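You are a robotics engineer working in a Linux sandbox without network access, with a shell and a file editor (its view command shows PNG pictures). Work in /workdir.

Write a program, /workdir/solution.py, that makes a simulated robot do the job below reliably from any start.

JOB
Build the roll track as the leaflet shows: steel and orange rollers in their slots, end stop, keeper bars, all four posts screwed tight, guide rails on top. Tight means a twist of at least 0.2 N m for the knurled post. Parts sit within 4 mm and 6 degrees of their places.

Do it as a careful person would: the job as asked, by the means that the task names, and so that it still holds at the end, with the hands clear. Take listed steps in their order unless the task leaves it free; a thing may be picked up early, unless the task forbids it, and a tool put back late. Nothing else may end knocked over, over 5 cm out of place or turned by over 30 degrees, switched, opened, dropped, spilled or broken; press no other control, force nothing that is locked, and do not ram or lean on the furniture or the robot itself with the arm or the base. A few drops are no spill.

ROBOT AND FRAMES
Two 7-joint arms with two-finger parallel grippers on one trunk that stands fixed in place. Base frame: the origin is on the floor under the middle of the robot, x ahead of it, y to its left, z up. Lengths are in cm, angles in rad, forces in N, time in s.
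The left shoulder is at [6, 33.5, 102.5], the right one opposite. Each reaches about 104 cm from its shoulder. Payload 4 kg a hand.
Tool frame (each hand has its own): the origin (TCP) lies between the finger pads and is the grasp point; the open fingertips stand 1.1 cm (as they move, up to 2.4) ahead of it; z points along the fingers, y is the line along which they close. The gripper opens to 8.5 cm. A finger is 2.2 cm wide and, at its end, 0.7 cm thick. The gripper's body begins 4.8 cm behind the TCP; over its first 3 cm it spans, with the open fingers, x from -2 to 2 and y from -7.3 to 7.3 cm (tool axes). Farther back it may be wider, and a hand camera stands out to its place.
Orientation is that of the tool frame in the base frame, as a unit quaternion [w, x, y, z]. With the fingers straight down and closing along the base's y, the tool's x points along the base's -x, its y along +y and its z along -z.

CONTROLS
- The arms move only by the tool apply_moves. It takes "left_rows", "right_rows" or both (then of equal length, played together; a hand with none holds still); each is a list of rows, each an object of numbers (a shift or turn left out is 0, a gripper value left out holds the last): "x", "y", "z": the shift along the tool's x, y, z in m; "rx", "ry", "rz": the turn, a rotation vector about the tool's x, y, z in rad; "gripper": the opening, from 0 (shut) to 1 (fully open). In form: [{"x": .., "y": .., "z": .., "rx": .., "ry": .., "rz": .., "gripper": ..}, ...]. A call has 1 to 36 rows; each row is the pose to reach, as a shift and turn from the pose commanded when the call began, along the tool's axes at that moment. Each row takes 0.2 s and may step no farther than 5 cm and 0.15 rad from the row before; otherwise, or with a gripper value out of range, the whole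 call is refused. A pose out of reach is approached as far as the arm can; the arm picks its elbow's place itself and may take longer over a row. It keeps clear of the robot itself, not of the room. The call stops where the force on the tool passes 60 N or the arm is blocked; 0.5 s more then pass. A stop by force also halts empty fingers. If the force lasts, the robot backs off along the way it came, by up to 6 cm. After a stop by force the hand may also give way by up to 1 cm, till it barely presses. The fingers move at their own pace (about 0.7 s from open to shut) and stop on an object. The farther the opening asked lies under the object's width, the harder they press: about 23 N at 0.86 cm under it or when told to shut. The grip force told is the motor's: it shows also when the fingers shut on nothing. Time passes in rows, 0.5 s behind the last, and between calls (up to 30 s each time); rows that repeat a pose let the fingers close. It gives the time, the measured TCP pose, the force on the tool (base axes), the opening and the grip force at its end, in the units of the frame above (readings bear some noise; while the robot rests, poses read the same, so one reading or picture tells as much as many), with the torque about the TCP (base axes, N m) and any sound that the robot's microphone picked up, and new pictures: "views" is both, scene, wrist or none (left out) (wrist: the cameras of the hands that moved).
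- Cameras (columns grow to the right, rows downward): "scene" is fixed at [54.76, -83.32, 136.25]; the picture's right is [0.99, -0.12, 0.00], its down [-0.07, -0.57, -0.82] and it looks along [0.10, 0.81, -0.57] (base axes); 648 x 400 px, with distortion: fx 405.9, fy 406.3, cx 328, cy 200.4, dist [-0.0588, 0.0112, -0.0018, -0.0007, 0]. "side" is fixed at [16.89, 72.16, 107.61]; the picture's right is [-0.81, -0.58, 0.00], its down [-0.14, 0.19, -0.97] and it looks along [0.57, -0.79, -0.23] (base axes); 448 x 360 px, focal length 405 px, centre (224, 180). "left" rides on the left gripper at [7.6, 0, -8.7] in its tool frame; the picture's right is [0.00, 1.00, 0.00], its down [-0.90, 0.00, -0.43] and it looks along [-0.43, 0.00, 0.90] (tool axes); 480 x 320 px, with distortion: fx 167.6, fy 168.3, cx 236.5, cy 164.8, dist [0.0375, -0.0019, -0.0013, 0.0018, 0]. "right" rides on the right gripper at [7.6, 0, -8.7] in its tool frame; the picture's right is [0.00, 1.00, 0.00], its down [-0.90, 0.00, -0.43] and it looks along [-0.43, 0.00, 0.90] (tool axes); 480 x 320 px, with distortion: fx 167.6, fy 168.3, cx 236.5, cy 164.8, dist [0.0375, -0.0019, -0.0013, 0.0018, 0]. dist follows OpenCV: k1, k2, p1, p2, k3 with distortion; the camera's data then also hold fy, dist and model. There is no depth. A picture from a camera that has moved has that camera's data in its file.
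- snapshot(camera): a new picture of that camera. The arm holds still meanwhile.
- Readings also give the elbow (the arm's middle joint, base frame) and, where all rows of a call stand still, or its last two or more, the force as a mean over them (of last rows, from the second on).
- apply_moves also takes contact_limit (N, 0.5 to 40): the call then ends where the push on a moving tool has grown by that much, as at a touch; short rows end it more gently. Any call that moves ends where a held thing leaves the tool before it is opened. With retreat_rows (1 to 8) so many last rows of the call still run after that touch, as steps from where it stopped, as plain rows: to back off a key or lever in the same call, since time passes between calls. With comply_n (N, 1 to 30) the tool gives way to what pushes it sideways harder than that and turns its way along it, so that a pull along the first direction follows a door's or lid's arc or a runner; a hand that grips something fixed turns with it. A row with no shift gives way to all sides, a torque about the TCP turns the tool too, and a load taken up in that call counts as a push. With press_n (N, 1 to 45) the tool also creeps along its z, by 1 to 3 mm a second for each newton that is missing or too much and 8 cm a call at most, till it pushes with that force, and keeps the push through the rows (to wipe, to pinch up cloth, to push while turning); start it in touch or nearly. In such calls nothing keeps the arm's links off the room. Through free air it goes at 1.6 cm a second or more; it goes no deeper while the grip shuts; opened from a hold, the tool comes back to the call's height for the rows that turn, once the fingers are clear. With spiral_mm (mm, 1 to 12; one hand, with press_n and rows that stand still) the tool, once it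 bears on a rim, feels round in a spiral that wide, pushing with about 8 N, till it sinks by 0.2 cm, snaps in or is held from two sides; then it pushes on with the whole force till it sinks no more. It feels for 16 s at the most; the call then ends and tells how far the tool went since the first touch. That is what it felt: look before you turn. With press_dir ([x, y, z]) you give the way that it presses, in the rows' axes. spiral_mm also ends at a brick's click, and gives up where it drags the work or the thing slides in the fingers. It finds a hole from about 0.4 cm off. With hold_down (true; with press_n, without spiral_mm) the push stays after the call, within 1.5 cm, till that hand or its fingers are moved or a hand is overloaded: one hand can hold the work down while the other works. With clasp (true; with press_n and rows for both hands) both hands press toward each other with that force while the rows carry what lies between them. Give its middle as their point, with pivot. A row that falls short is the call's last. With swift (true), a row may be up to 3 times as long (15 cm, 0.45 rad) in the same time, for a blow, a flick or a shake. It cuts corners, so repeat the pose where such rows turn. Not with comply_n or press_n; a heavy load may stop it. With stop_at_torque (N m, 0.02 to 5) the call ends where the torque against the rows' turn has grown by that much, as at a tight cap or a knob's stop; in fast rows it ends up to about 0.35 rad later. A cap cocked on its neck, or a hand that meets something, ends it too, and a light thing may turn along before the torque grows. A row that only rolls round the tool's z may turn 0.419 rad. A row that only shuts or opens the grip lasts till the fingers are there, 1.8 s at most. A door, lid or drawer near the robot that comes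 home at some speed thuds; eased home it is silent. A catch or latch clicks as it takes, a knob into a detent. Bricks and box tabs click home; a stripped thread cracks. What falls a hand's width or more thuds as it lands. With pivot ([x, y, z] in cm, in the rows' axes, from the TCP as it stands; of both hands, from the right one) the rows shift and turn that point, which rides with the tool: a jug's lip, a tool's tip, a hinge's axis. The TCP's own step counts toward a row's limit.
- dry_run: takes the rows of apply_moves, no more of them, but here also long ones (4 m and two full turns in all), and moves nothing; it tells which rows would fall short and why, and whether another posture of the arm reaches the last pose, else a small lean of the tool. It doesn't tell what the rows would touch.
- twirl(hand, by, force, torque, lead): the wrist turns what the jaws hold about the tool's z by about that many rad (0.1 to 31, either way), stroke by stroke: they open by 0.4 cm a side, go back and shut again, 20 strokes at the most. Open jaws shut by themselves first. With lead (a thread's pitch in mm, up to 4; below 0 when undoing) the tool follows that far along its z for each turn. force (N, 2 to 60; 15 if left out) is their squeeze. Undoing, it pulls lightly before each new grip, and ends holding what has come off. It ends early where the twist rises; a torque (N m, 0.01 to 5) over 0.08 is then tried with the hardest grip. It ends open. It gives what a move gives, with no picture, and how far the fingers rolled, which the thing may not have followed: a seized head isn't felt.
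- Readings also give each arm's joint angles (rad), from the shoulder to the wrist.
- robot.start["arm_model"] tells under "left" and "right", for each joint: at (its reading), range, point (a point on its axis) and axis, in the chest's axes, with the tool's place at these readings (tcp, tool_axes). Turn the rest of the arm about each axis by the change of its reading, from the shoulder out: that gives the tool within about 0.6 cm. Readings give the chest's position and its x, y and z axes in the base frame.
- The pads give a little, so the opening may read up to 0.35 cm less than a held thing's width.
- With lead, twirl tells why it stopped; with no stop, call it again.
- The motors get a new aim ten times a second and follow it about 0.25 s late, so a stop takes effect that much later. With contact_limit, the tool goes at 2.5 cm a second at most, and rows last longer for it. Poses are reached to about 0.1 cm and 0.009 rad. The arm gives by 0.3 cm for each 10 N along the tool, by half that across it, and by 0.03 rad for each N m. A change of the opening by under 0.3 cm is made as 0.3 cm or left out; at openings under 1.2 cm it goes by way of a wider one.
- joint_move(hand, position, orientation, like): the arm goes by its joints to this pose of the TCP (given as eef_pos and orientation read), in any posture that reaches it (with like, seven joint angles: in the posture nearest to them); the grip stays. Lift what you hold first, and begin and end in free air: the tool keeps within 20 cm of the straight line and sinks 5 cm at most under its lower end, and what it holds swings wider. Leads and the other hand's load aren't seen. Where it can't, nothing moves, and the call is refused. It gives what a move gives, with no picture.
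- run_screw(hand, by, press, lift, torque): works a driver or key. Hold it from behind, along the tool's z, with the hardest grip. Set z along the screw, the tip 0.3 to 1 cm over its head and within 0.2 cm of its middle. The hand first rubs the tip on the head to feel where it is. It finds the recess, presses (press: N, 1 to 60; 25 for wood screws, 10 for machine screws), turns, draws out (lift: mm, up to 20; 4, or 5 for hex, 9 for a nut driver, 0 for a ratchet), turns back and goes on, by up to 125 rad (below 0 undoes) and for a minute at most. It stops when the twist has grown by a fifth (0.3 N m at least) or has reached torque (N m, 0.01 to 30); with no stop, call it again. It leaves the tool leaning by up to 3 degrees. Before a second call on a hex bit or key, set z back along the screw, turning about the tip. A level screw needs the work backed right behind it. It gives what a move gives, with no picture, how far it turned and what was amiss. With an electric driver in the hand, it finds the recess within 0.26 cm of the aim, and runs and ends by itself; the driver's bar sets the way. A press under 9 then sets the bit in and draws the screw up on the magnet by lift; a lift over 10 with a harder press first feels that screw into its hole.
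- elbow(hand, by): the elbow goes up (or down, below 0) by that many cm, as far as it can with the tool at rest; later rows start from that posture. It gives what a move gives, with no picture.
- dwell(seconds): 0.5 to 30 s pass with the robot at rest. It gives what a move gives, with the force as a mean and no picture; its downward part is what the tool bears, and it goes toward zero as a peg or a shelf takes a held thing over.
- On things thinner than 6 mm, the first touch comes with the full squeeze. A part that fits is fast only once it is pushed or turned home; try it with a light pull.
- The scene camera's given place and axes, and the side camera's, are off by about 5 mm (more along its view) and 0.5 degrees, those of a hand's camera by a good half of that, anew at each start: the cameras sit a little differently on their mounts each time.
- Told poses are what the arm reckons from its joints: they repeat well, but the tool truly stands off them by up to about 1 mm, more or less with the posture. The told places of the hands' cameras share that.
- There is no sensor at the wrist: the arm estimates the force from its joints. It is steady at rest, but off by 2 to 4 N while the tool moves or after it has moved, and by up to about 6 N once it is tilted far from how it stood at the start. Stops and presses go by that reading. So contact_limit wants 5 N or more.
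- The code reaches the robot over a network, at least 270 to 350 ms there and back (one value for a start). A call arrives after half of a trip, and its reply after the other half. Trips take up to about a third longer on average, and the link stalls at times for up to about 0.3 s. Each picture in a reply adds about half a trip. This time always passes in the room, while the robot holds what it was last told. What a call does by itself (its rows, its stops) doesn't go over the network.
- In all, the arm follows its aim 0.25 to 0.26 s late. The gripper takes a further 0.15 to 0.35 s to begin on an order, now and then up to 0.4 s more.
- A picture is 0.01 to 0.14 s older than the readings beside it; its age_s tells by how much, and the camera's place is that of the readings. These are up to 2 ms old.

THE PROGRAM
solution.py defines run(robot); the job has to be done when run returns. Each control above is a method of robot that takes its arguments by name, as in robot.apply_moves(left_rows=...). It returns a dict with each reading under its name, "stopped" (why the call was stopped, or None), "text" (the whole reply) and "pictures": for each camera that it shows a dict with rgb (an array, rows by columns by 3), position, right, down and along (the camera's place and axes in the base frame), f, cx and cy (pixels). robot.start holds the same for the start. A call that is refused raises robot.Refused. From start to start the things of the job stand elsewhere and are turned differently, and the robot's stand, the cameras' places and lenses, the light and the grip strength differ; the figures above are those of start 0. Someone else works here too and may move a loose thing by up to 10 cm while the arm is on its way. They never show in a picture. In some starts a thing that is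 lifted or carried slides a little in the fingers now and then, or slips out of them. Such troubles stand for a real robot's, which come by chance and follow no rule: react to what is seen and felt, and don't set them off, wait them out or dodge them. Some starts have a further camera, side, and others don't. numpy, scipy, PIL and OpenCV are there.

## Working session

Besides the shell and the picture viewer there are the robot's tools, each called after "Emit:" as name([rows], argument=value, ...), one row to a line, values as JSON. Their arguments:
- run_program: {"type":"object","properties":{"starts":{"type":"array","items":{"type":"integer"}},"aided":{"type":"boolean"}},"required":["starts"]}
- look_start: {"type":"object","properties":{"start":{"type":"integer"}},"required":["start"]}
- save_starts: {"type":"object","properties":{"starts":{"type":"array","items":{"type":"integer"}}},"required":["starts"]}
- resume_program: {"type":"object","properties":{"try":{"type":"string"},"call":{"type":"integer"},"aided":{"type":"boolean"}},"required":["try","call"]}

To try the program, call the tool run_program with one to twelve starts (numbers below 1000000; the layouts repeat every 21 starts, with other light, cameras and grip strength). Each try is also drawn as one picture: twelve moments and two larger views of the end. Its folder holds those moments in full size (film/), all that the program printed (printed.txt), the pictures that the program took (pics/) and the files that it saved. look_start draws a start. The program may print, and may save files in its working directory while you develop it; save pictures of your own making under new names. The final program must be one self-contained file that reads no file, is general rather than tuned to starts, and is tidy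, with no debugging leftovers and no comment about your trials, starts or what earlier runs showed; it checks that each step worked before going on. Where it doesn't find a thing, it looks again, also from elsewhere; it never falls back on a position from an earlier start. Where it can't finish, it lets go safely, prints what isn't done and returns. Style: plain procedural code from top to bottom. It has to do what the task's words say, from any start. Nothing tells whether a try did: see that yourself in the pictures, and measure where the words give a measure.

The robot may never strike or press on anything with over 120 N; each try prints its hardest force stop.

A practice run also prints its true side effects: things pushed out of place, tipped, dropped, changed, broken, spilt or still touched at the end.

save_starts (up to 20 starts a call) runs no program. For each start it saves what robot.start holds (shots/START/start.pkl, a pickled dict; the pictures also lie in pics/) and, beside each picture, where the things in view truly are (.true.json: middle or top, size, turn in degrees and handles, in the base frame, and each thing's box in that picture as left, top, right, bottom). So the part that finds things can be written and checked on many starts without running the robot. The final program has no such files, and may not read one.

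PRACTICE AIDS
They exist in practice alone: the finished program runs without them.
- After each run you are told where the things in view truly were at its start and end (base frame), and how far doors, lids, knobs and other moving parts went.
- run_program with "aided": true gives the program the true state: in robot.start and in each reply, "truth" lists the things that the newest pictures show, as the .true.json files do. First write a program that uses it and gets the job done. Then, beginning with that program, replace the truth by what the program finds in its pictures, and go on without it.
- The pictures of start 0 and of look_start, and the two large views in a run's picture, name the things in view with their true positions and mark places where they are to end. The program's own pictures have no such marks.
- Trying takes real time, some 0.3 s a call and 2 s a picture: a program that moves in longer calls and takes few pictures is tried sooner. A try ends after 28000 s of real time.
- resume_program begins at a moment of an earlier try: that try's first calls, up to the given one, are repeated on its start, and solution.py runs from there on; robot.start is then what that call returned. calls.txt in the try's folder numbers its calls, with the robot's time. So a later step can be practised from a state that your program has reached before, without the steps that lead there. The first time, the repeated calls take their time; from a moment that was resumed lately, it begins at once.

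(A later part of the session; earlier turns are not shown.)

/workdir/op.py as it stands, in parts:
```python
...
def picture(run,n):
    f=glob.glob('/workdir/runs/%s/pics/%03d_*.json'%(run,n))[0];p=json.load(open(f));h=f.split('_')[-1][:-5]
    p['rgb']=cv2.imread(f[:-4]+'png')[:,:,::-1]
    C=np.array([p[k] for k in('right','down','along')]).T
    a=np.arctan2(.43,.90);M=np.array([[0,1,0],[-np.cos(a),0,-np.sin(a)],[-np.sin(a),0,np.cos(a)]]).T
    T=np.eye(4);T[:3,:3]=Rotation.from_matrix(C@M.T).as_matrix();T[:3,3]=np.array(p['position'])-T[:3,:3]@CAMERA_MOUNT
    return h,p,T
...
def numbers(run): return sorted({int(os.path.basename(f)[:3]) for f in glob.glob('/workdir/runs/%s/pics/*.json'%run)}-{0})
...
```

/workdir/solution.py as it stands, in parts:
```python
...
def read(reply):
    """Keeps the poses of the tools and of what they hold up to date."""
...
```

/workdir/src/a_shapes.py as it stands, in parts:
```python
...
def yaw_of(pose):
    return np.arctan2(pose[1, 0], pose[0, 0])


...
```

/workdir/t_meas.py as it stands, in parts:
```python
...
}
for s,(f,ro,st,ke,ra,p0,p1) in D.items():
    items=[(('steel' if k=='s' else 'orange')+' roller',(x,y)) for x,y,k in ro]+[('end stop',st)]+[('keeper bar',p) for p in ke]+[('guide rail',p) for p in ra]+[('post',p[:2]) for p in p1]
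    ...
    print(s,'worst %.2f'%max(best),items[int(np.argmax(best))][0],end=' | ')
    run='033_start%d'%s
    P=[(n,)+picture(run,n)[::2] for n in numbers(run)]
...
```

View /workdir/runs/039_start142/film.png

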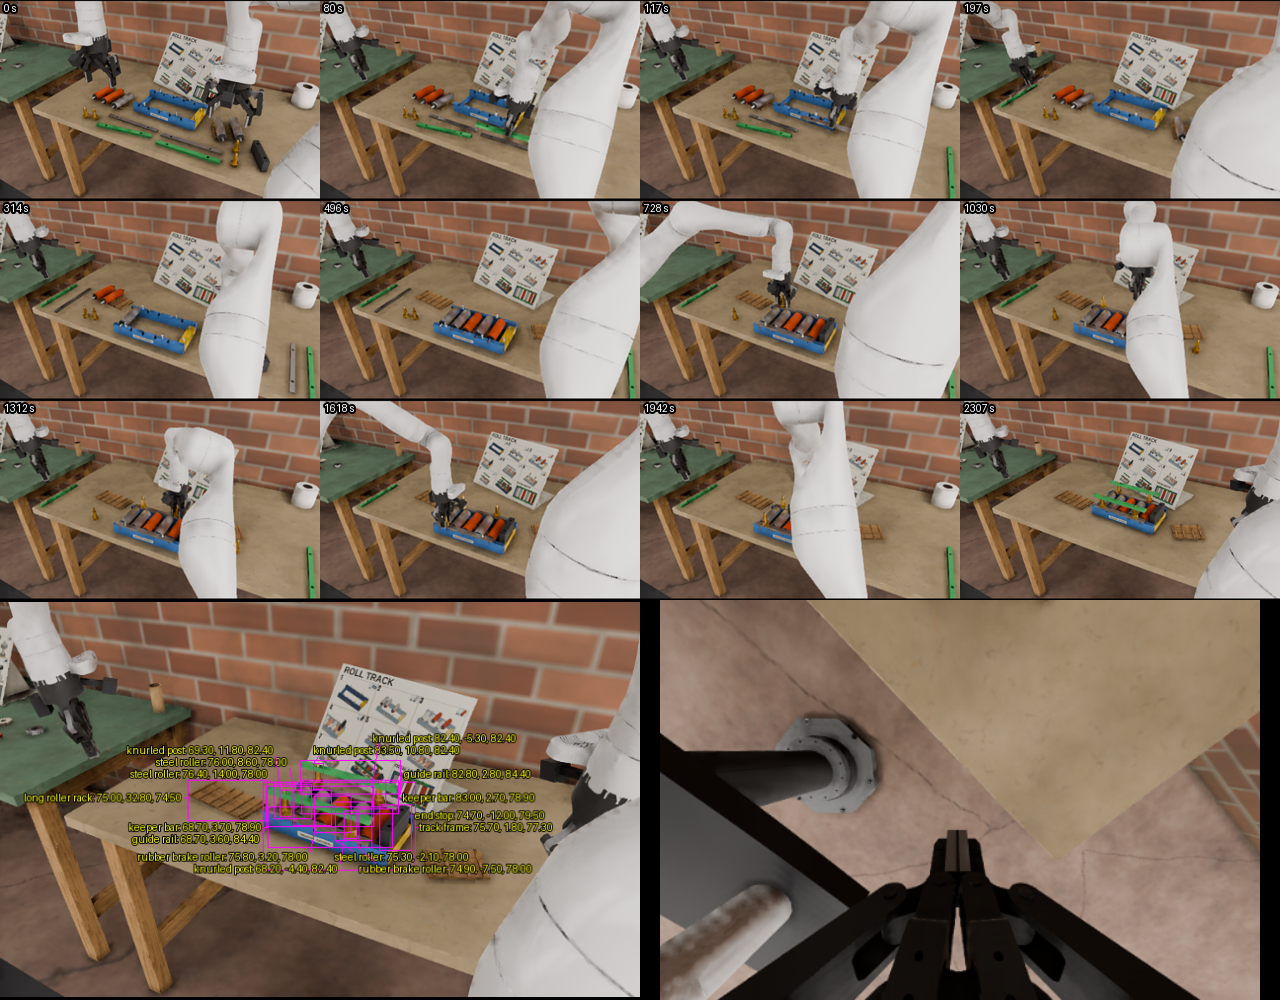

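Emit:
run_program(starts=[149,150,151,152,153,154,155,156,157,158,159,160])

```text
start 149: the program ran to its end; ended at 2092 s after 676 calls; force stops 0; side effects: none; picture: runs/040_start149/film.png
truly, at the start (base frame, cm): track frame middle [76.3, -0.3, 77.3], turned -82.0 degrees; steel roller middle [76.7, 22.1, 76.4], turned -92.0 degrees; steel roller middle [76.3, -28.8, 76.4], turned -99.0 degrees; rubber brake roller middle [77.1, 36.1, 76.4], turned -92.0 degrees; steel roller middle [77.4, -21.9, 76.4], turned -99.0 degrees; rubber brake roller middle [76.9, 29.1, 76.4], turned -92.0 degrees; end stop middle [73.4, -36.7, 76.5], turned -100.0 degrees; keeper bar middle [61.0, 15.1, 74.4], turned -86.0 degrees; guide rail middle [55.3, 17.7, 74.6], turned -83.0 degrees; keeper bar middle [62.0, -15.1, 74.4], turned -98.0 degrees; guide rail middle [54.1, -11.8, 74.6], turned -88.0 degrees; knurled post middle [66.0, 22.0, 77.0], turned -89.0 degrees; knurled post middle [57.3, -36.0, 77.0], turned -105.0 degrees; knurled post middle [64.1, 35.6, 77.0], turned -92.0 degrees; knurled post middle [64.3, -36.5, 77.0], turned -59.0 degrees; short roller rack middle [76.9, -25.2, 74.5], turned -99.0 degrees
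truly, at the end (base frame, cm): track frame middle [74.1, -0.5, 77.3], turned -83.0 degrees; steel roller middle [72.4, 11.5, 78.0], turned -83.0 degrees; steel roller middle [74.4, -4.4, 78.0], turned -83.0 degrees; rubber brake roller middle [73.9, 0.8, 78.0], turned -83.0 degrees; steel roller middle [73.1, 6.2, 78.0], turned -83.0 degrees; rubber brake roller middle [75.1, -9.8, 78.0], turned -83.0 degrees; end stop middle [75.8, -14.2, 79.5], turned -83.0 degrees; keeper bar middle [81.0, 1.7, 78.9], turned -83.0 degrees; guide rail middle [80.9, 1.7, 84.4], turned -83.0 degrees; keeper bar middle [66.9, 0.0, 78.9], turned -83.0 degrees; guide rail middle [66.8, -0.1, 84.4], turned -83.0 degrees; knurled post middle [65.9, 8.0, 82.4], turned -145.0 degrees; knurled post middle [67.9, -8.0, 82.4], turned -72.0 degrees; knurled post middle [80.0, 9.8, 82.4], turned -148.0 degrees; knurled post middle [82.0, -6.2, 82.4], turned -26.0 degrees; long roller rack middle [76.9, 29.1, 74.5], turned -92.0 degrees
Setback: the fingers met something on the way to the guide rail.
The roll track is built.

start 150: the program ran to its end; ended at 1887 s after 599 calls; force stops 0; side effects: none; picture: runs/040_start150/film.png
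truly, at the start (base frame, cm): track frame middle [78.2, 0.1, 77.3], turned -89.0 degrees; steel roller middle [73.1, 21.4, 76.4], turned -98.0 degrees; steel roller middle [76.9, -30.0, 76.4], turned -92.0 degrees; rubber brake roller middle [75.0, 35.2, 76.4], turned -98.0 degrees; steel roller middle [77.0, -23.0, 76.4], turned -92.0 degrees; rubber brake roller middle [74.0, 28.3, 76.4], turned -98.0 degrees; end stop middle [66.4, -40.0, 76.5], turned -117.0 degrees; keeper bar middle [61.2, 12.7, 74.4], turned -96.0 degrees; guide rail middle [54.2, 13.0, 74.6], turned -93.0 degrees; keeper bar middle [61.0, -14.5, 74.4], turned -90.0 degrees; guide rail middle [56.4, -14.2, 74.6], turned -93.0 degrees; knurled post middle [55.3, 30.7, 77.0], turned -108.0 degrees; knurled post middle [65.6, -23.5, 77.0], turned -92.0 degrees; knurled post middle [59.9, 33.4, 77.0], turned -77.0 degrees; knurled post middle [64.8, -30.6, 77.0], turned -115.0 degrees; short roller rack middle [77.0, -26.4, 74.5], turned -92.0 degrees
truly, at the end (base frame, cm): track frame middle [76.0, -0.3, 77.3], turned -90.0 degrees; steel roller middle [75.8, 11.9, 78.0], turned -90.0 degrees; steel roller middle [75.8, -4.2, 78.0], turned -90.0 degrees; rubber brake roller middle [75.9, 1.1, 78.0], turned -90.0 degrees; steel roller middle [75.8, 6.5, 78.0], turned -90.0 degrees; rubber brake roller middle [75.8, -9.7, 78.0], turned -90.0 degrees; end stop middle [75.9, -14.1, 79.5], turned -90.0 degrees; keeper bar middle [83.1, 1.2, 78.9], turned -90.0 degrees; guide rail middle [83.0, 1.1, 84.4], turned -90.0 degrees; keeper bar middle [68.8, 1.1, 78.9], turned -90.0 degrees; guide rail middle [68.8, 1.1, 84.4], turned -90.0 degrees; knurled post middle [68.9, 9.2, 82.4], turned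 -178.0 degrees; knurled post middle [68.9, -7.0, 82.4], turned -71.0 degrees; knurled post middle [83.1, 9.2, 82.4], turned -171.0 degrees; knurled post middle [83.1, -7.0, 82.4], turned -95.0 degrees; long roller rack middle [74.0, 28.3, 74.5], turned -98.0 degrees
Setback: the end stop slipped out of the fingers.
The roll track is built.

start 151: the program ran to its end; ended at 1743 s after 542 calls; force stops 0; side effects: none; picture: runs/040_start151/film.png
truly, at the start (base frame, cm): track frame middle [71.9, -0.2, 77.3], turned -91.0 degrees; steel roller middle [74.5, 22.0, 76.4], turned -99.0 degrees; steel roller middle [77.4, -28.9, 76.4], turned -78.0 degrees; rubber brake roller middle [76.7, 35.8, 76.4], turned -99.0 degrees; steel roller middle [75.9, -22.1, 76.4], turned -78.0 degrees; rubber brake roller middle [75.6, 28.9, 76.4], turned -99.0 degrees; end stop middle [86.8, -39.6, 76.5], turned -121.0 degrees; keeper bar middle [61.0, 14.5, 74.4], turned -90.0 degrees; guide rail middle [56.7, 13.2, 74.6], turned -85.0 degrees; keeper bar middle [60.6, -16.2, 74.4], turned -91.0 degrees; guide rail middle [55.7, -14.8, 74.6], turned -90.0 degrees; knurled post middle [57.6, 33.2, 77.0], turned -70.0 degrees; knurled post middle [63.2, -37.7, 77.0], turned -94.0 degrees; knurled post middle [62.8, 36.7, 77.0], turned -91.0 degrees; knurled post middle [58.2, -32.4, 77.0], turned -123.0 degrees; short roller rack middle [76.6, -25.4, 74.5], turned -78.0 degrees
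truly, at the end (base frame, cm): track frame middle [69.9, -0.6, 77.3], turned -91.0 degrees; steel roller middle [69.9, 11.6, 78.0], turned -91.0 degrees; steel roller middle [69.7, -4.5, 78.0], turned -91.0 degrees; rubber brake roller middle [69.9, 0.8, 78.0], turned -91.0 degrees; steel roller middle [69.8, 6.2, 78.0], turned -91.0 degrees; rubber brake roller middle [69.6, -10.0, 78.0], turned -91.0 degrees; end stop middle [69.6, -14.4, 79.5], turned -91.0 degrees; keeper bar middle [77.0, 0.7, 78.9], turned -91.0 degrees; guide rail middle [76.9, 0.7, 84.4], turned -91.0 degrees; keeper bar middle [62.8, 0.9, 78.9], turned -91.0 degrees; guide rail middle [62.7, 0.8, 84.4], turned -91.0 degrees; knurled post middle [63.0, 9.0, 82.4], turned -141.0 degrees; knurled post middle [76.9, -7.4, 82.4], turned -77.0 degrees; knurled post middle [77.2, 8.8, 82.4], turned 175.0 degrees; knurled post middle [62.7, -7.2, 82.4], turned -108.0 degrees; long roller rack middle [75.6, 29.1, 74.5], turned -99.0 degrees
The roll track is built.

start 152: the program ran to its end; ended at 1732 s after 507 calls; force stops 0; side effects: none; picture: runs/040_start152/film.png
truly, at the start (base frame, cm): track frame middle [72.3, -0.2, 77.3], turned -93.0 degrees; steel roller middle [74.3, 22.3, 76.4], turned -93.0 degrees; steel roller middle [79.6, -29.8, 76.4], turned -98.0 degrees; rubber brake roller middle [74.9, 36.3, 76.4], turned -93.0 degrees; steel roller middle [80.5, -22.9, 76.4], turned -98.0 degrees; rubber brake roller middle [74.6, 29.3, 76.4], turned -93.0 degrees; end stop middle [66.1, -39.8, 76.5], turned -83.0 degrees; keeper bar middle [61.0, 14.5, 74.4], turned -90.0 degrees; guide rail middle [57.4, 17.3, 74.6], turned -90.0 degrees;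 keeper bar middle [60.5, -14.6, 74.4], turned -93.0 degrees; guide rail middle [55.7, -16.0, 74.6], turned -86.0 degrees; knurled post middle [55.8, 34.4, 77.0], turned -97.0 degrees; knurled post middle [66.2, -26.2, 77.0], turned -108.0 degrees; knurled post middle [63.6, 31.1, 77.0], turned -112.0 degrees; knurled post middle [62.0, -32.7, 77.0], turned -58.0 degrees; long roller rack middle [74.6, 29.4, 74.5], turned -93.0 degrees
truly, at the end (base frame, cm): track frame middle [70.4, -0.7, 77.3], turned -93.0 degrees; steel roller middle [70.8, 11.4, 78.0], turned -93.0 degrees; steel roller middle [70.0, -4.7, 78.0], turned -93.0 degrees; rubber brake roller middle [70.3, 0.7, 78.0], turned -93.0 degrees; steel roller middle [70.5, 6.0, 78.0], turned -93.0 degrees; rubber brake roller middle [69.7, -10.1, 78.0], turned -93.0 degrees; end stop middle [69.5, -14.5, 79.5], turned -93.0 degrees; keeper bar middle [77.6, 0.3, 78.9], turned -93.0 degrees; guide rail middle [77.5, 0.3, 84.4], turned -93.0 degrees; keeper bar middle [63.3, 1.1, 78.9], turned -93.0 degrees; guide rail middle [63.3, 1.0, 84.4], turned -93.0 degrees; knurled post middle [78.0, 8.4, 82.4], turned -158.0 degrees; knurled post middle [62.9, -7.0, 82.4], turned -88.0 degrees; knurled post middle [63.8, 9.2, 82.4], turned 176.0 degrees; knurled post middle [77.1, -7.8, 82.4], turned -36.0 degrees; long roller rack middle [74.6, 29.4, 74.5], turned -93.0 degrees
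Setback: the keeper bar slipped out of the fingers.
Setback: the post slipped out of the fingers.
The roll track is built.

start 153: the program ran to its end; ended at 1609 s after 474 calls; force stops 0; side effects: none; picture: runs/040_start153/film.png
truly, at the start (base frame, cm): track frame middle [74.6, 0.2, 77.3], turned -77.0 degrees; steel roller middle [76.0, 22.2, 76.4], turned -89.0 degrees; steel roller middle [77.1, -30.9, 76.4], turned -100.0 degrees; rubber brake roller middle [75.7, 36.2, 76.4], turned -89.0 degrees; steel roller middle [78.4, -24.0, 76.4], turned -100.0 degrees; rubber brake roller middle [75.9, 29.2, 76.4], turned -89.0 degrees; end stop middle [68.5, -38.9, 76.5], turned -82.0 degrees; keeper bar middle [60.7, 14.5, 74.4], turned -91.0 degrees; guide rail middle [55.5, 15.7, 74.6], turned -85.0 degrees; keeper bar middle [60.2, -16.1, 74.4], turned -87.0 degrees; guide rail middle [54.1, -12.0, 74.6], turned -90.0 degrees; knurled post middle [64.2, 37.0, 77.0], turned -109.0 degrees; knurled post middle [55.0, -33.5, 77.0], turned -72.0 degrees; knurled post middle [61.3, 30.5, 77.0], turned -99.0 degrees; knurled post middle [60.4, -32.6, 77.0], turned -92.0 degrees; short roller rack middle [77.8, -27.3, 74.5], turned -100.0 degrees
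truly, at the end (base frame, cm): track frame middle [72.6, 0.3, 77.3], turned -79.0 degrees; steel roller middle [70.0, 12.2, 78.0], turned -79.0 degrees; steel roller middle [73.2, -3.6, 78.0], turned -79.0 degrees; rubber brake roller middle [72.2, 1.6, 78.0], turned -79.0 degrees; steel roller middle [71.1, 6.9, 78.0], turned -79.0 degrees; rubber brake roller middle [74.2, -8.9, 78.0], turned -79.0 degrees; end stop middle [75.2, -13.3, 79.5], turned -79.0 degrees; keeper bar middle [79.3, 3.1, 78.9], turned -79.0 degrees; guide rail middle [79.2, 3.0, 84.4], turned -79.0 degrees; keeper bar middle [65.4, 0.3, 78.9], turned -79.0 degrees; guide rail middle [65.3, 0.2, 84.4], turned -79.0 degrees; knurled post middle [77.7, 11.0, 82.4], turned -165.0 degrees; knurled post middle [80.9, -4.9, 82.4], turned -39.0 degrees; knurled post middle [63.8, 8.2, 82.4], turned -158.0 degrees; knurled post middle [66.9, -7.6, 82.4], turned -58.0 degrees; long roller rack middle [75.9, 29.1, 74.5], turned -88.0 degrees
The roll track is built.

start 154: the program ran to its end; ended at 1943 s after 641 calls; force stops 0; side effects: none; picture: runs/040_start154/film.png
truly, at the start (base frame, cm): track frame middle [75.8, -1.0, 77.3], turned -82.0 degrees; steel roller middle [78.8, 24.7, 76.4], turned -85.0 degrees; steel roller middle [74.2, -29.1, 76.4], turned -93.0 degrees; rubber brake roller middle [77.5, 38.6, 76.4], turned -85.0 degrees; steel roller middle [74.6, -22.1, 76.4], turned -93.0 degrees; rubber brake roller middle [78.1, 31.6, 76.4], turned -85.0 degrees; end stop middle [76.6, -39.2, 76.5], turned -72.0 degrees; keeper bar middle [60.7, 14.3, 74.4], turned -88.0 degrees; guide rail middle [54.4, 14.0, 74.6], turned -86.0 degrees; keeper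 bar middle [60.3, -15.4, 74.4], turned -92.0 degrees; guide rail middle [54.6, -16.8, 74.6], turned -91.0 degrees; knurled post middle [57.9, 38.0, 77.0], turned -121.0 degrees; knurled post middle [57.3, -34.1, 77.0], turned -112.0 degrees; knurled post middle [66.1, 30.3, 77.0], turned -60.0 degrees; knurled post middle [62.1, -31.9, 77.0], turned -74.0 degrees; short roller rack middle [74.4, -25.5, 74.5], turned -93.0 degrees
truly, at the end (base frame, cm): track frame middle [73.8, -1.1, 77.3], turned -82.0 degrees; steel roller middle [72.0, 10.9, 78.0], turned -82.0 degrees; steel roller middle [74.1, -5.0, 78.0], turned -82.0 degrees; rubber brake roller middle [74.9, -10.4, 78.0], turned -82.0 degrees; steel roller middle [72.7, 5.6, 78.0], turned -82.0 degrees; rubber brake roller middle [73.5, 0.3, 78.0], turned -82.0 degrees; end stop middle [75.6, -14.8, 79.5], turned -82.0 degrees; keeper bar middle [66.5, -0.6, 78.9], turned -82.0 degrees; guide rail middle [66.5, -0.6, 84.4], turned -82.0 degrees; keeper bar middle [80.6, 1.3, 78.9], turned -82.0 degrees; guide rail middle [80.6, 1.2, 84.4], turned -82.0 degrees; knurled post middle [79.6, 9.3, 82.4], turned 174.0 degrees; knurled post middle [81.7, -6.8, 82.4], turned -80.0 degrees; knurled post middle [65.5, 7.4, 82.4], turned -122.0 degrees; knurled post middle [67.7, -8.7, 82.4], turned -44.0 degrees; short roller rack middle [74.4, -25.5, 74.5], turned -93.0 degrees
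The roll track is built.

start 155: the program ran to its end; ended at 2096 s after 651 calls; force stops 0; side effects: none; picture: runs/040_start155/film.png
truly, at the start (base frame, cm): track frame middle [73.3, 1.1, 77.3], turned -95.0 degrees; steel roller middle [73.6, 24.5, 76.4], turned -110.0 degrees; steel roller middle [71.9, -26.9, 76.4], turned -95.0 degrees; rubber brake roller middle [78.3, 37.7, 76.4], turned -110.0 degrees; steel roller middle [72.5, -20.0, 76.4], turned -95.0 degrees; rubber brake roller middle [75.9, 31.1, 76.4], turned -110.0 degrees; end stop middle [75.9, -36.3, 76.5], turned -111.0 degrees; keeper bar middle [60.6, 15.7, 74.4], turned -88.0 degrees; guide rail middle [54.0, 14.9, 74.6], turned -91.0 degrees; keeper bar middle [59.7, -12.1, 74.4], turned -91.0 degrees; guide rail middle [54.2, -14.3, 74.6], turned -88.0 degrees; knurled post middle [54.9, 35.0, 77.0], turned -76.0 degrees; knurled post middle [58.2, -35.1, 77.0], turned -71.0 degrees; knurled post middle [63.4, 32.1, 77.0], turned -104.0 degrees; knurled post middle [66.2, -35.5, 77.0], turned -94.0 degrees; short roller rack middle [72.2, -23.3, 74.5], turned -95.0 degrees
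truly, at the end (base frame, cm): track frame middle [71.3, 1.3, 77.3], turned -95.0 degrees; steel roller middle [72.1, 13.4, 78.0], turned -95.0 degrees; steel roller middle [70.8, -2.7, 78.0], turned -95.0 degrees; rubber brake roller middle [71.5, 2.7, 78.0], turned -95.0 degrees; steel roller middle [71.7, 8.0, 78.0], turned -95.0 degrees; rubber brake roller middle [70.4, -8.1, 78.0], turned -95.0 degrees; end stop middle [70.1, -12.5, 79.5], turned -95.0 degrees; keeper bar middle [78.6, 2.0, 78.9], turned -95.0 degrees; guide rail middle [78.4, 2.0, 84.4], turned -95.0 degrees; keeper bar middle [64.4, 3.3, 78.9], turned -95.0 degrees; guide rail middle [64.3, 3.2, 84.4], turned -95.0 degrees; knurled post middle [79.2, 10.1, 82.4], turned -153.0 degrees; knurled post middle [63.7, -4.8, 82.4], turned -54.0 degrees; knurled post middle [65.0, 11.3, 82.4], turned -176.0 degrees; knurled post middle [77.8, -6.0, 82.4], turned -79.0 degrees; long roller rack middle [76.0, 31.2, 74.5], turned -110.0 degrees
Setback: the guide rail slipped out of the fingers.
The roll track is built.

start 156: the program ran to its end; ended at 1790 s after 513 calls; force stops 0; side effects: none; picture: runs/040_start156/film.png
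truly, at the start (base frame, cm): track frame middle [77.8, 0.0, 77.3], turned -80.0 degrees; steel roller middle [75.8, 23.8, 76.4], turned -94.0 degrees; steel roller middle [76.1, -31.2, 76.4], turned -84.0 degrees; rubber brake roller middle [76.8, 37.8, 76.4], turned -94.0 degrees; steel roller middle [75.4, -24.2, 76.4], turned -84.0 degrees; rubber brake roller middle [76.3, 30.8, 76.4], turned -94.0 degrees; end stop middle [72.0, -40.3, 76.5], turned -87.0 degrees; keeper bar middle [61.5, 12.3, 74.4], turned -92.0 degrees; guide rail middle [56.2, 17.5, 74.6], turned -87.0 degrees; keeper bar middle [63.3, -15.3, 74.4], turned -89.0 degrees; guide rail middle [55.0, -15.9, 74.6], turned -93.0 degrees; knurled post middle [57.4, 36.1, 77.0], turned -79.0 degrees; knurled post middle [56.7, -33.5, 77.0], turned -90.0 degrees; knurled post middle [62.4, 30.6, 77.0], turned -94.0 degrees; knurled post middle [61.4, -36.6, 77.0], turned -100.0 degrees; long roller rack middle [76.3, 30.9, 74.5], turned -94.0 degrees
truly, at the end (base frame, cm): track frame middle [75.5, 0.4, 77.3], turned -81.0 degrees; steel roller middle [73.3, 12.3, 78.0], turned -81.0 degrees; steel roller middle [75.9, -3.6, 78.0], turned -81.0 degrees; rubber brake roller middle [75.1, 1.7, 78.0], turned -80.0 degrees; steel roller middle [74.2, 7.0, 78.0], turned -81.0 degrees; rubber brake roller middle [76.8, -8.9, 78.0], turned -81.0 degrees; end stop middle [77.7, -13.3, 79.5], turned -81.0 degrees; keeper bar middle [82.3, 2.9, 78.9], turned -80.0 degrees; guide rail middle [82.2, 2.8, 84.4], turned -81.0 degrees; keeper bar middle [68.2, 0.6, 78.9], turned -81.0 degrees; guide rail middle [68.2, 0.5, 84.4], turned -81.0 degrees; knurled post middle [80.9, 10.9, 82.4], turned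 -136.0 degrees; knurled post middle [69.6, -7.4, 82.4], turned -65.0 degrees; knurled post middle [66.9, 8.6, 82.4], turned -152.0 degrees; knurled post middle [83.6, -5.1, 82.4], turned -35.0 degrees; long roller rack middle [76.3, 30.8, 74.5], turned -94.0 degrees
The roll track is built.

start 157: the program ran to its end; ended at 1695 s after 500 calls; force stops 0; side effects: none; picture: runs/040_start157/film.png
truly, at the start (base frame, cm): track frame middle [76.7, -0.1, 77.3], turned -94.0 degrees; steel roller middle [73.2, 23.3, 76.4], turned -108.0 degrees; steel roller middle [78.1, -31.0, 76.4], turned -96.0 degrees; rubber brake roller middle [77.6, 36.6, 76.4], turned -108.0 degrees; steel roller middle [78.8, -24.0, 76.4], turned -96.0 degrees; rubber brake roller middle [75.4, 30.0, 76.4], turned -108.0 degrees; end stop middle [70.6, -39.8, 76.5], turned -80.0 degrees; keeper bar middle [61.5, 17.1, 74.4], turned -96.0 degrees; guide rail middle [55.2, 14.5, 74.6], turned -93.0 degrees; keeper bar middle [60.8, -9.7, 74.4], turned -89.0 degrees; guide rail middle [54.4, -18.8, 74.6], turned -92.0 degrees; knurled post middle [55.9, 31.5, 77.0], turned -80.0 degrees; knurled post middle [57.4, -35.1, 77.0], turned -54.0 degrees; knurled post middle [60.6, 36.9, 77.0], turned -61.0 degrees; knurled post middle [65.0, -33.0, 77.0], turned -102.0 degrees
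truly, at the end (base frame, cm): track frame middle [74.4, -0.8, 77.3], turned -94.0 degrees; steel roller middle [75.2, 11.4, 78.0], turned -94.0 degrees; steel roller middle [73.9, -4.7, 78.0], turned -94.0 degrees; rubber brake roller middle [74.5, 0.6, 78.0], turned -94.0 degrees; steel roller middle [74.8, 6.0, 78.0], turned -94.0 degrees; rubber brake roller middle [73.5, -10.1, 78.0], turned -94.0 degrees; end stop middle [73.3, -14.6, 79.5], turned -94.0 degrees; keeper bar middle [81.6, 0.1, 78.9], turned -94.0 degrees; guide rail middle [81.5, 0.1, 84.4], turned -94.0 degrees; keeper bar middle [67.5, 1.1, 78.9], turned -94.0 degrees; guide rail middle [67.4, 1.1, 84.4], turned -94.0 degrees; knurled post middle [68.1, 9.2, 82.4], turned -152.0 degrees; knurled post middle [81.0, -8.0, 82.4], turned -35.0 degrees; knurled post middle [82.2, 8.2, 82.4], turned -141.0 degrees; knurled post middle [66.9, -6.9, 82.4], turned -90.0 degrees; long roller rack middle [75.4, 30.0, 74.5], turned -108.0 degrees
The roll track is built.

start 158: the program ran to its end; ended at 1800 s after 536 calls; force stops 0; side effects: none; picture: runs/040_start158/film.png
truly, at the start (base frame, cm): track frame middle [72.6, -2.3, 77.3], turned -93.0 degrees; steel roller middle [77.4, 23.0, 76.4], turned -96.0 degrees; steel roller middle [76.6, -31.4, 76.4], turned -95.0 degrees; rubber brake roller middle [78.8, 36.9, 76.4], turned -96.0 degrees; steel roller middle [77.2, -24.4, 76.4], turned -95.0 degrees; rubber brake roller middle [78.1, 30.0, 76.4], turned -96.0 degrees; end stop middle [75.6, -41.6, 76.5], turned -85.0 degrees; keeper bar middle [61.0, 14.5, 74.4], turned -90.0 degrees; guide rail middle [54.8, 13.3, 74.6], turned -95.0 degrees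; keeper bar middle [61.0, -14.5, 74.4], turned -90.0 degrees; guide rail middle [57.2, -16.1, 74.6], turned -91.0 degrees; knurled post middle [58.2, 35.9, 77.0], turned -111.0 degrees; knurled post middle [64.8, -23.9, 77.0], turned -90.0 degrees; knurled post middle [66.5, 32.4, 77.0], turned -95.0 degrees; knurled post middle [56.7, -33.6, 77.0], turned -124.0 degrees; long roller rack middle [78.1, 30.1, 74.5], turned -96.0 degrees
truly, at the end (base frame, cm): track frame middle [70.8, -2.2, 77.3], turned -93.0 degrees; steel roller middle [71.2, 9.9, 78.0], turned -93.0 degrees; steel roller middle [70.4, -6.2, 78.0], turned -93.0 degrees; rubber brake roller middle [70.2, -11.6, 78.0], turned -93.0 degrees; steel roller middle [70.9, 4.5, 78.0], turned -93.0 degrees; rubber brake roller middle [70.8, -0.8, 78.0], turned -93.0 degrees; end stop middle [70.1, -16.0, 79.5], turned -93.0 degrees; keeper bar middle [63.7, -0.5, 78.9], turned -93.0 degrees; guide rail middle [63.7, -0.5, 84.4], turned -93.0 degrees; keeper bar middle [78.0, -1.2, 78.9], turned -93.0 degrees; guide rail middle [77.9, -1.2, 84.4], turned -93.0 degrees; knurled post middle [64.2, 7.6, 82.4], turned 166.0 degrees; knurled post middle [63.4, -8.6, 82.4], turned -84.0 degrees; knurled post middle [78.4, 6.9, 82.4], turned -165.0 degrees; knurled post middle [77.6, -9.3, 82.4], turned -109.0 degrees; short roller rack middle [76.9, -28.0, 74.5], turned -95.0 degrees
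Setback: the keeper bar slipped out of the fingers.
Setback: the fingers missed the keeper bar.
Setback: the post slipped out of the fingers.
The roll track is built.

start 159: the program ran to its end; ended at 1722 s after 538 calls; force stops 0; side effects: none; picture: runs/040_start159/film.png
truly, at the start (base frame, cm): track frame middle [78.9, -0.9, 77.3], turned -90.0 degrees; steel roller middle [75.4, 19.6, 76.4], turned -94.0 degrees; steel roller middle [74.0, -30.9, 76.4], turned -94.0 degrees; rubber brake roller middle [76.4, 33.6, 76.4], turned -94.0 degrees; steel roller middle [74.4, -23.9, 76.4], turned -94.0 degrees; rubber brake roller middle [75.9, 26.6, 76.4], turned -94.0 degrees; end stop middle [67.6, -37.6, 76.5], turned -78.0 degrees; keeper bar middle [61.2, 13.9, 74.4], turned -95.0 degrees; guide rail middle [56.3, 14.5, 74.6], turned -90.0 degrees; keeper bar middle [60.4, -13.4, 74.4], turned -93.0 degrees; guide rail middle [53.9, -13.1, 74.6], turned -88.0 degrees; knurled post middle [57.4, 32.8, 77.0], turned -75.0 degrees; knurled post middle [57.1, -33.4, 77.0], turned -94.0 degrees; knurled post middle [62.6, 36.0, 77.0], turned -107.0 degrees; knurled post middle [61.6, -31.3, 77.0], turned -91.0 degrees; short roller rack middle [74.2, -27.2, 74.5], turned -94.0 degrees
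truly, at the end (base frame, cm): track frame middle [76.5, -1.2, 77.3], turned -90.0 degrees; steel roller middle [76.3, 10.9, 78.0], turned -90.0 degrees; steel roller middle [76.3, -5.2, 78.0], turned -90.0 degrees; rubber brake roller middle [76.3, 0.2, 78.0], turned -90.0 degrees; steel roller middle [76.3, 5.5, 78.0], turned -90.0 degrees; rubber brake roller middle [76.3, -10.6, 78.0], turned -90.0 degrees; end stop middle [76.4, -15.1, 79.5], turned -90.0 degrees; keeper bar middle [83.6, 0.2, 78.9], turned -90.0 degrees; guide rail middle [83.5, 0.2, 84.4], turned -90.0 degrees; keeper bar middle [69.4, 0.2, 78.9], turned -90.0 degrees; guide rail middle [69.3, 0.1, 84.4], turned -90.0 degrees; knurled post middle [69.4, 8.2, 82.4], turned -142.0 degrees; knurled post middle [83.6, -7.9, 82.4], turned -76.0 degrees; knurled post middle [83.6, 8.3, 82.4], turned 158.0 degrees; knurled post middle [69.4, -8.0, 82.4], turned -67.0 degrees; short roller rack middle [74.2, -27.3, 74.5], turned -94.0 degrees
The roll track is built.

start 160: the program ran to its end; ended at 2019 s after 615 calls; force stops 0; side effects: none; picture: runs/040_start160/film.png
truly, at the start (base frame, cm): track frame middle [75.7, 0.7, 77.3], turned -96.0 degrees; steel roller middle [77.2, 26.7, 76.4], turned -92.0 degrees; steel roller middle [75.8, -28.5, 76.4], turned -97.0 degrees; rubber brake roller middle [77.7, 40.7, 76.4], turned -92.0 degrees; steel roller middle [76.7, -21.6, 76.4], turned -97.0 degrees; rubber brake roller middle [77.5, 33.7, 76.4], turned -92.0 degrees; end stop middle [68.3, -39.9, 76.5], turned -103.0 degrees; keeper bar middle [59.9, 12.9, 74.4], turned -90.0 degrees; guide rail middle [54.6, 13.6, 74.6], turned -88.0 degrees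; keeper bar middle [63.1, -14.0, 74.4], turned -89.0 degrees; guide rail middle [57.1, -14.2, 74.6], turned -101.0 degrees; knurled post middle [64.7, 22.1, 77.0], turned -91.0 degrees; knurled post middle [58.5, -37.7, 77.0], turned -99.0 degrees; knurled post middle [65.9, 34.6, 77.0], turned -96.0 degrees; knurled post middle [60.2, -32.7, 77.0], turned -101.0 degrees
truly, at the end (base frame, cm): track frame middle [73.5, 0.0, 77.3], turned -96.0 degrees; steel roller middle [74.5, 12.1, 78.0], turned -96.0 degrees; steel roller middle [72.9, -3.9, 78.0], turned -96.0 degrees; rubber brake roller middle [73.6, 1.4, 78.0], turned -96.0 degrees; steel roller middle [74.0, 6.7, 78.0], turned -96.0 degrees; rubber brake roller middle [72.4, -9.4, 78.0], turned -96.0 degrees; end stop middle [72.0, -13.8, 79.5], turned -96.0 degrees; keeper bar middle [80.7, 0.6, 78.9], turned -96.0 degrees; guide rail middle [80.6, 0.6, 84.4], turned -96.0 degrees; keeper bar middle [66.5, 2.1, 78.9], turned -96.0 degrees; guide rail middle [66.5, 2.0, 84.4], turned -96.0 degrees; knurled post middle [67.4, 10.1, 82.4], turned 86.0 degrees; knurled post middle [79.9, -7.4, 82.4], turned -86.0 degrees; knurled post middle [81.5, 8.7, 82.4], turned -168.0 degrees; knurled post middle [65.8, -6.0, 82.4], turned -90.0 degrees; long roller rack middle [77.7, 33.9, 74.5], turned -92.0 degrees
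Setback: the post slipped out of the fingers.
Setback: the post slipped out of the fingers.
Setback: the post does not yet lie as it should.
Setback: the post does not yet lie as it should.
The roll track is built.
```

```bash
cd /workdir; python3 - <<'E'
s=open('t_meas.py').read()
a=s.index('D={'); b=s.index('for s,(f,ro')
D='''D={
149:((74.1,-.5,-83),[(72.4,11.5,'s'),(74.4,-4.4,'s'),(73.9,.8,'o'),(73.1,6.2,'s'),(75.1,-9.8,'o')],(75.8,-14.2),[(81,1.7),(66.9,0)],[(80.9,1.7),(66.8,-.1)],[(66,22,-89),(57.3,-36,-105),(64.1,35.6,-92),(64.3,-36.5,-59)],[(65.9,8,-145),(67.9,-8,-72),(80,9.8,-148),(82,-6.2,-26)]),
150:((76,-.3,-90),[(75.8,11.9,'s'),(75.8,-4.2,'s'),(75.9,1.1,'o'),(75.8,6.5,'s'),(75.8,-9.7,'o')],(75.9,-14.1),[(83.1,1.2),(68.8,1.1)],[(83,1.1),(68.8,1.1)],[(55.3,30.7,-108),(65.6,-23.5,-92),(59.9,33.4,-77),(64.8,-30.6,-115)],[(68.9,9.2,-178),(68.9,-7,-71),(83.1,9.2,-171),(83.1,-7,-95)]),
151:((69.9,-.6,-91),[(69.9,11.6,'s'),(69.7,-4.5,'s'),(69.9,.8,'o'),(69.8,6.2,'s'),(69.6,-10,'o')],(69.6,-14.4),[(77,.7),(62.8,.9)],[(76.9,.7),(62.7,.8)],[(57.6,33.2,-70),(63.2,-37.7,-94),(62.8,36.7,-91),(58.2,-32.4,-123)],[(63,9,-141),(76.9,-7.4,-77),(77.2,8.8,175),(62.7,-7.2,-108)]),
152:((70.4,-.7,-93),[(70.8,11.4,'s'),(70,-4.7,'s'),(70.3,.7,'o'),(70.5,6,'s'),(69.7,-10.1,'o')],(69.5,-14.5),[(77.6,.3),(63.3,1.1)],[(77.5,.3),(63.3,1)],[(55.8,34.4,-97),(66.2,-26.2,-108),(63.6,31.1,-112),(62,-32.7,-58)],[(78,8.4,-158),(62.9,-7,-88),(63.8,9.2,176),(77.1,-7.8,-36)]),
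153:((72.6,.3,-79),[(70,12.2,'s'),(73.2,-3.6,'s'),(72.2,1.6,'o'),(71.1,6.9,'s'),(74.2,-8.9,'o')],(75.2,-13.3),[(79.3,3.1),(65.4,.3)],[(79.2,3),(65.3,.2)],[(64.2,37,-109),(55,-33.5,-72),(61.3,30.5,-99),(60.4,-32.6,-92)],[(77.7,11,-165),(80.9,-4.9,-39),(63.8,8.2,-158),(66.9,-7.6,-58)]),
154:((73.8,-1.1,-82),[(72,10.9,'s'),(74.1,-5,'s'),(74.9,-10.4,'o'),(72.7,5.6,'s'),(73.5,.3,'o')],(75.6,-14.8),[(66.5,-.6),(80.6,1.3)],[(66.5,-.6),(80.6,1.2)],[(57.9,38,-121),(57.3,-34.1,-112),(66.1,30.3,-60),(62.1,-31.9,-74)],[(79.6,9.3,174),(81.7,-6.8,-80),(65.5,7.4,-122),(67.7,-8.7,-44)]),
155:((71.3,1.3,-95),[(72.1,13.4,'s'),(70.8,-2.7,'s'),(71.5,2.7,'o'),(71.7,8,'s'),(70.4,-8.1,'o')],(70.1,-12.5),[(78.6,2),(64.4,3.3)],[(78.4,2),(64.3,3.2)],[(54.9,35,-76),(58.2,-35.1,-71),(63.4,32.1,-104),(66.2,-35.5,-94)],[(79.2,10.1,-153),(63.7,-4.8,-54),(65,11.3,-176),(77.8,-6,-79)]),
156:((75.5,.4,-81),[(73.3,12.3,'s'),(75.9,-3.6,'s'),(75.1,1.7,'o'),(74.2,7,'s'),(76.8,-8.9,'o')],(77.7,-13.3),[(82.3,2.9),(68.2,.6)],[(82.2,2.8),(68.2,.5)],[(57.4,36.1,-79),(56.7,-33.5,-90),(62.4,30.6,-94),(61.4,-36.6,-100)],[(80.9,10.9,-136),(69.6,-7.4,-65),(66.9,8.6,-152),(83.6,-5.1,-35)]),
157:((74.4,-.8,-94),[(75.2,11.4,'s'),(73.9,-4.7,'s'),(74.5,.6,'o'),(74.8,6,'s'),(73.5,-10.1,'o')],(73.3,-14.6),[(81.6,.1),(67.5,1.1)],[(81.5,.1),(67.4,1.1)],[(55.9,31.5,-80),(57.4,-35.1,-54),(60.6,36.9,-61),(65,-33,-102)],[(68.1,9.2,-152),(81,-8,-35),(82.2,8.2,-141),(66.9,-6.9,-90)]),
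158:((70.8,-2.2,-93),[(71.2,9.9,'s'),(70.4,-6.2,'s'),(70.2,-11.6,'o'),(70.9,4.5,'s'),(70.8,-.8,'o')],(70.1,-16),[(63.7,-.5),(78,-1.2)],[(63.7,-.5),(77.9,-1.2)],[(58.2,35.9,-111),(64.8,-23.9,-90),(66.5,32.4,-95),(56.7,-33.6,-124)],[(64.2,7.6,166),(63.4,-8.6,-84),(78.4,6.9,-165),(77.6,-9.3,-109)]),
159:((76.5,-1.2,-90),[(76.3,10.9,'s'),(76.3,-5.2,'s'),(76.3,.2,'o'),(76.3,5.5,'s'),(76.3,-10.6,'o')],(76.4,-15.1),[(83.6,.2),(69.4,.2)],[(83.5,.2),(69.3,.1)],[(57.4,32.8,-75),(57.1,-33.4,-94),(62.6,36,-107),(61.6,-31.3,-91)],[(69.4,8.2,-142),(83.6,-7.9,-76),(83.6,8.3,158),(69.4,-8,-67)]),
160:((73.5,0,-96),[(74.5,12.1,'s'),(72.9,-3.9,'s'),(73.6,1.4,'o'),(74,6.7,'s'),(72.4,-9.4,'o')],(72,-13.8),[(80.7,.6),(66.5,2.1)],[(80.6,.6),(66.5,2)],[(64.7,22.1,-91),(58.5,-37.7,-99),(65.9,34.6,-96),(60.2,-32.7,-101)],[(67.4,10.1,86),(79.9,-7.4,-86),(81.5,8.7,-168),(65.8,-6,-90)]),
}
'''
open('t_meas3.py','w').write((s[:a]+D+s[b:]).replace('033_start','040_start'))
E
python3 t_meas3.py; cmp solution.py final_v4.py && echo same
```

```text
149 worst 0.21 steel roller |  17.9(-44,58)  19.3(44,63)  17.4(-44,62)  17.9(46,51) 
150 worst 0.22 steel roller |  24.4(-44,68)  25.0(44,62)  19.4(-14,64)  24.7(44,51) 
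151 worst 0.19 steel roller |  26.9(-46,21)  32.9(38,24)  18.1(-15,61)  33.7(40,60) 
152 worst 0.28 steel roller |  10.5(-43,61)  25.8(41,65)  23.5(-44,59)  18.3(46,60) 
153 worst 0.24 orange roller |  21.7(-44,60)  22.5(44,45)  24.3(-44,60)  21.1(45,58) 
154 worst 0.24 steel roller |  26.8(-43,63)  23.3(42,57)  24.2(-43,63)  21.3(46,65) 
155 worst 0.23 steel roller |  26.8(-44,62)  25.3(42,63)  21.4(-44,63)  25.5(44,53) 
156 worst 0.26 steel roller |  19.4(-43,57)  23.0(51,65)  23.5(-46,58)  19.1(15,56) 
157 worst 0.22 steel roller |  23.1(-44,18)  25.0(41,22)  27.4(-41,24)  35.4(37,18) 
158 worst 0.24 steel roller |  33.5(-43,69)  19.6(61,64)  21.1(-44,70)  21.6(49,59) 
159 worst 0.22 orange roller |  22.1(-44,60)  23.3(48,52)  20.4(-14,63)  28.3(37,60) 
160 worst 0.22 steel roller | 131.7(-44,60)  32.8(38,54)  20.8(-44,63)  34.0(38,63) 
same
```

View /workdir/runs/040_start160/film.png

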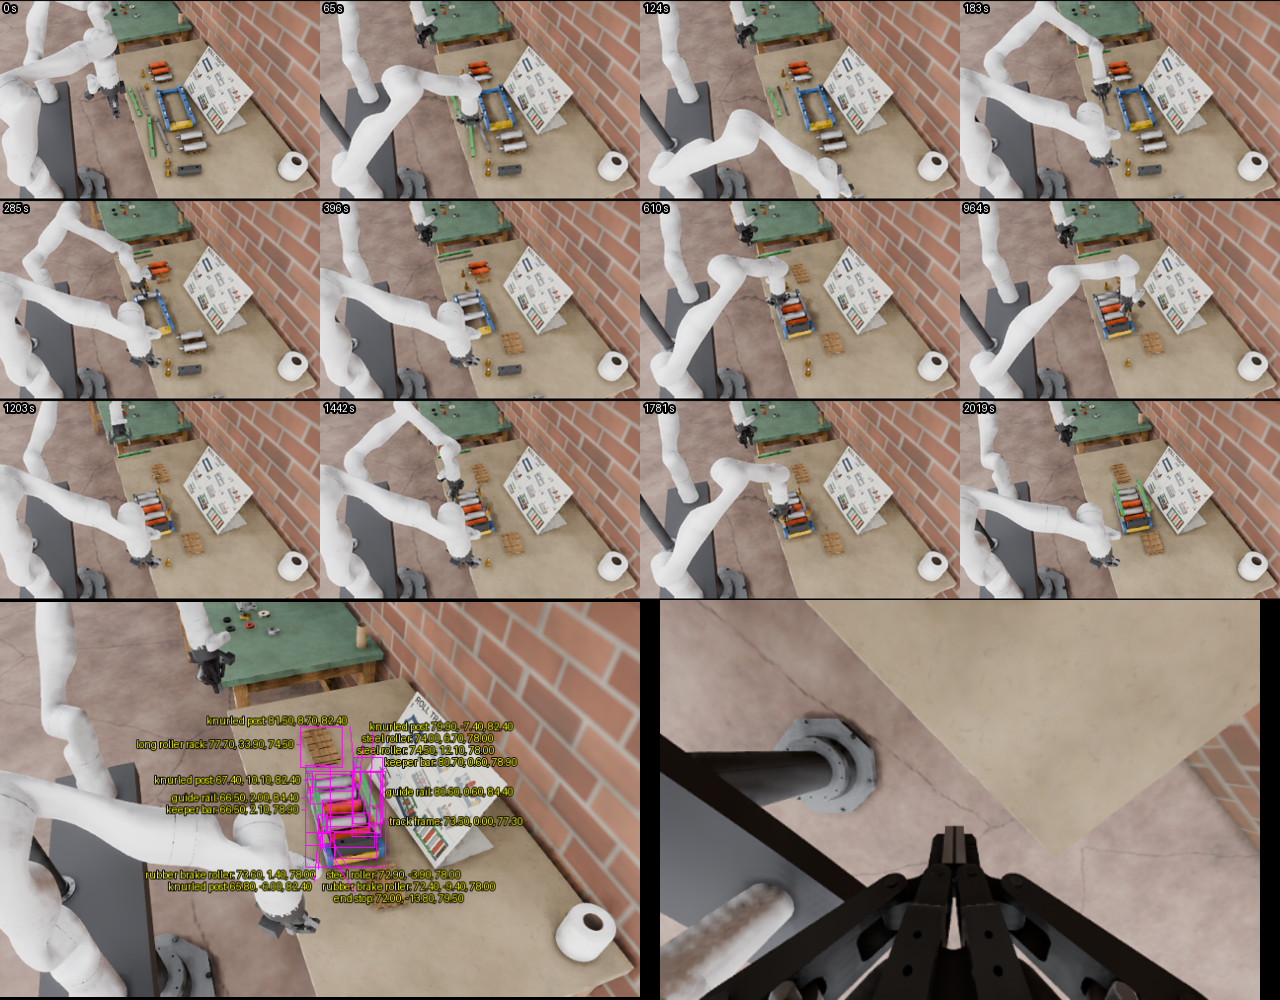

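```bash
cd /workdir; cat > t_tmp.py <<'E'
from op import *
for run in ('040_start152','040_start160'):
    calls=[l.split() for l in open('runs/%s/calls.txt'%run).read().splitlines() if l[:1].isdigit()]
    tw=[int(c[0]) for c in calls if c[3]=='twirl']
    print(run,'twirls',tw)
    for n in numbers(run):
        h,p,T=picture(run,n)
        if T[2,2]<-.995 and T[2,3]<92: print('  ',n,h,T[:3,3].round(1),round(np.degrees(yaw_of(T))))
E
python3 t_tmp.py
```

```text
040_start152 twirls [308, 311, 346, 349, 384, 387, 422, 425]
   324 left [55.6 34.6 86.7] -45
   338 left [55.7 34.8 86.6] -43
   345 left [68.9  8.8 87.2] -92
   348 left [68.8  8.8 84.4] -91
   376 left [68.9  8.9 90.4] -13
   379 right [ 62.1 -32.7  90.1] 47
   387 right [68.6 -7.4 90.8] 89
   389 right [68.8 -7.5 84.3] 89
   417 right [68.8 -7.6 90.5] 168
   420 left [63.4 31.4 90. ] -45
   428 left [54.7  9.  90.6] -91
   430 left [54.7  9.1 84.2] -91
   458 left [54.8  9.1 90.4] -37
   461 right [ 66.2 -26.3  90. ] 42
   468 right [54.4 -7.3 90.7] 89
   470 right [54.5 -7.3 84.2] 89
   498 right [54.6 -7.3 90.4] 167
040_start160 twirls [281, 284, 335, 338, 456, 459, 512, 515]
   310 left [65.8 34.5 86.6] -45
   318 left [69.4  9.3 87.2] -91
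   320 left [69.3  9.2 84.3] -91
   367 left [69.3  9.3 90.6] -18
   370 right [ 58.6 -37.7  90. ] 38
   378 right [69.2 -6.6 90.6] 89
   380 right [69.  -6.5 84.3] 89
   425 right [69.  -6.7 90.5] 140
   428 left [64.7 22.  90. ] -44
   442 left [59.7 20.9 90. ] 9
   464 left [59.2 54.7 90.8] -125
   497 left [58.  53.1 90. ] -39
   504 left [55.   9.5 90.6] -91
   506 left [55.1  9.5 84.2] -91
   552 left [55.2  9.6 90.5] -18
   555 right [ 60.2 -32.8  90. ] 39
   563 right [54.7 -6.2 90.6] 89
   565 right [54.8 -6.2 84.3] 89
   611 right [54.8 -6.3 90.4] 162
```

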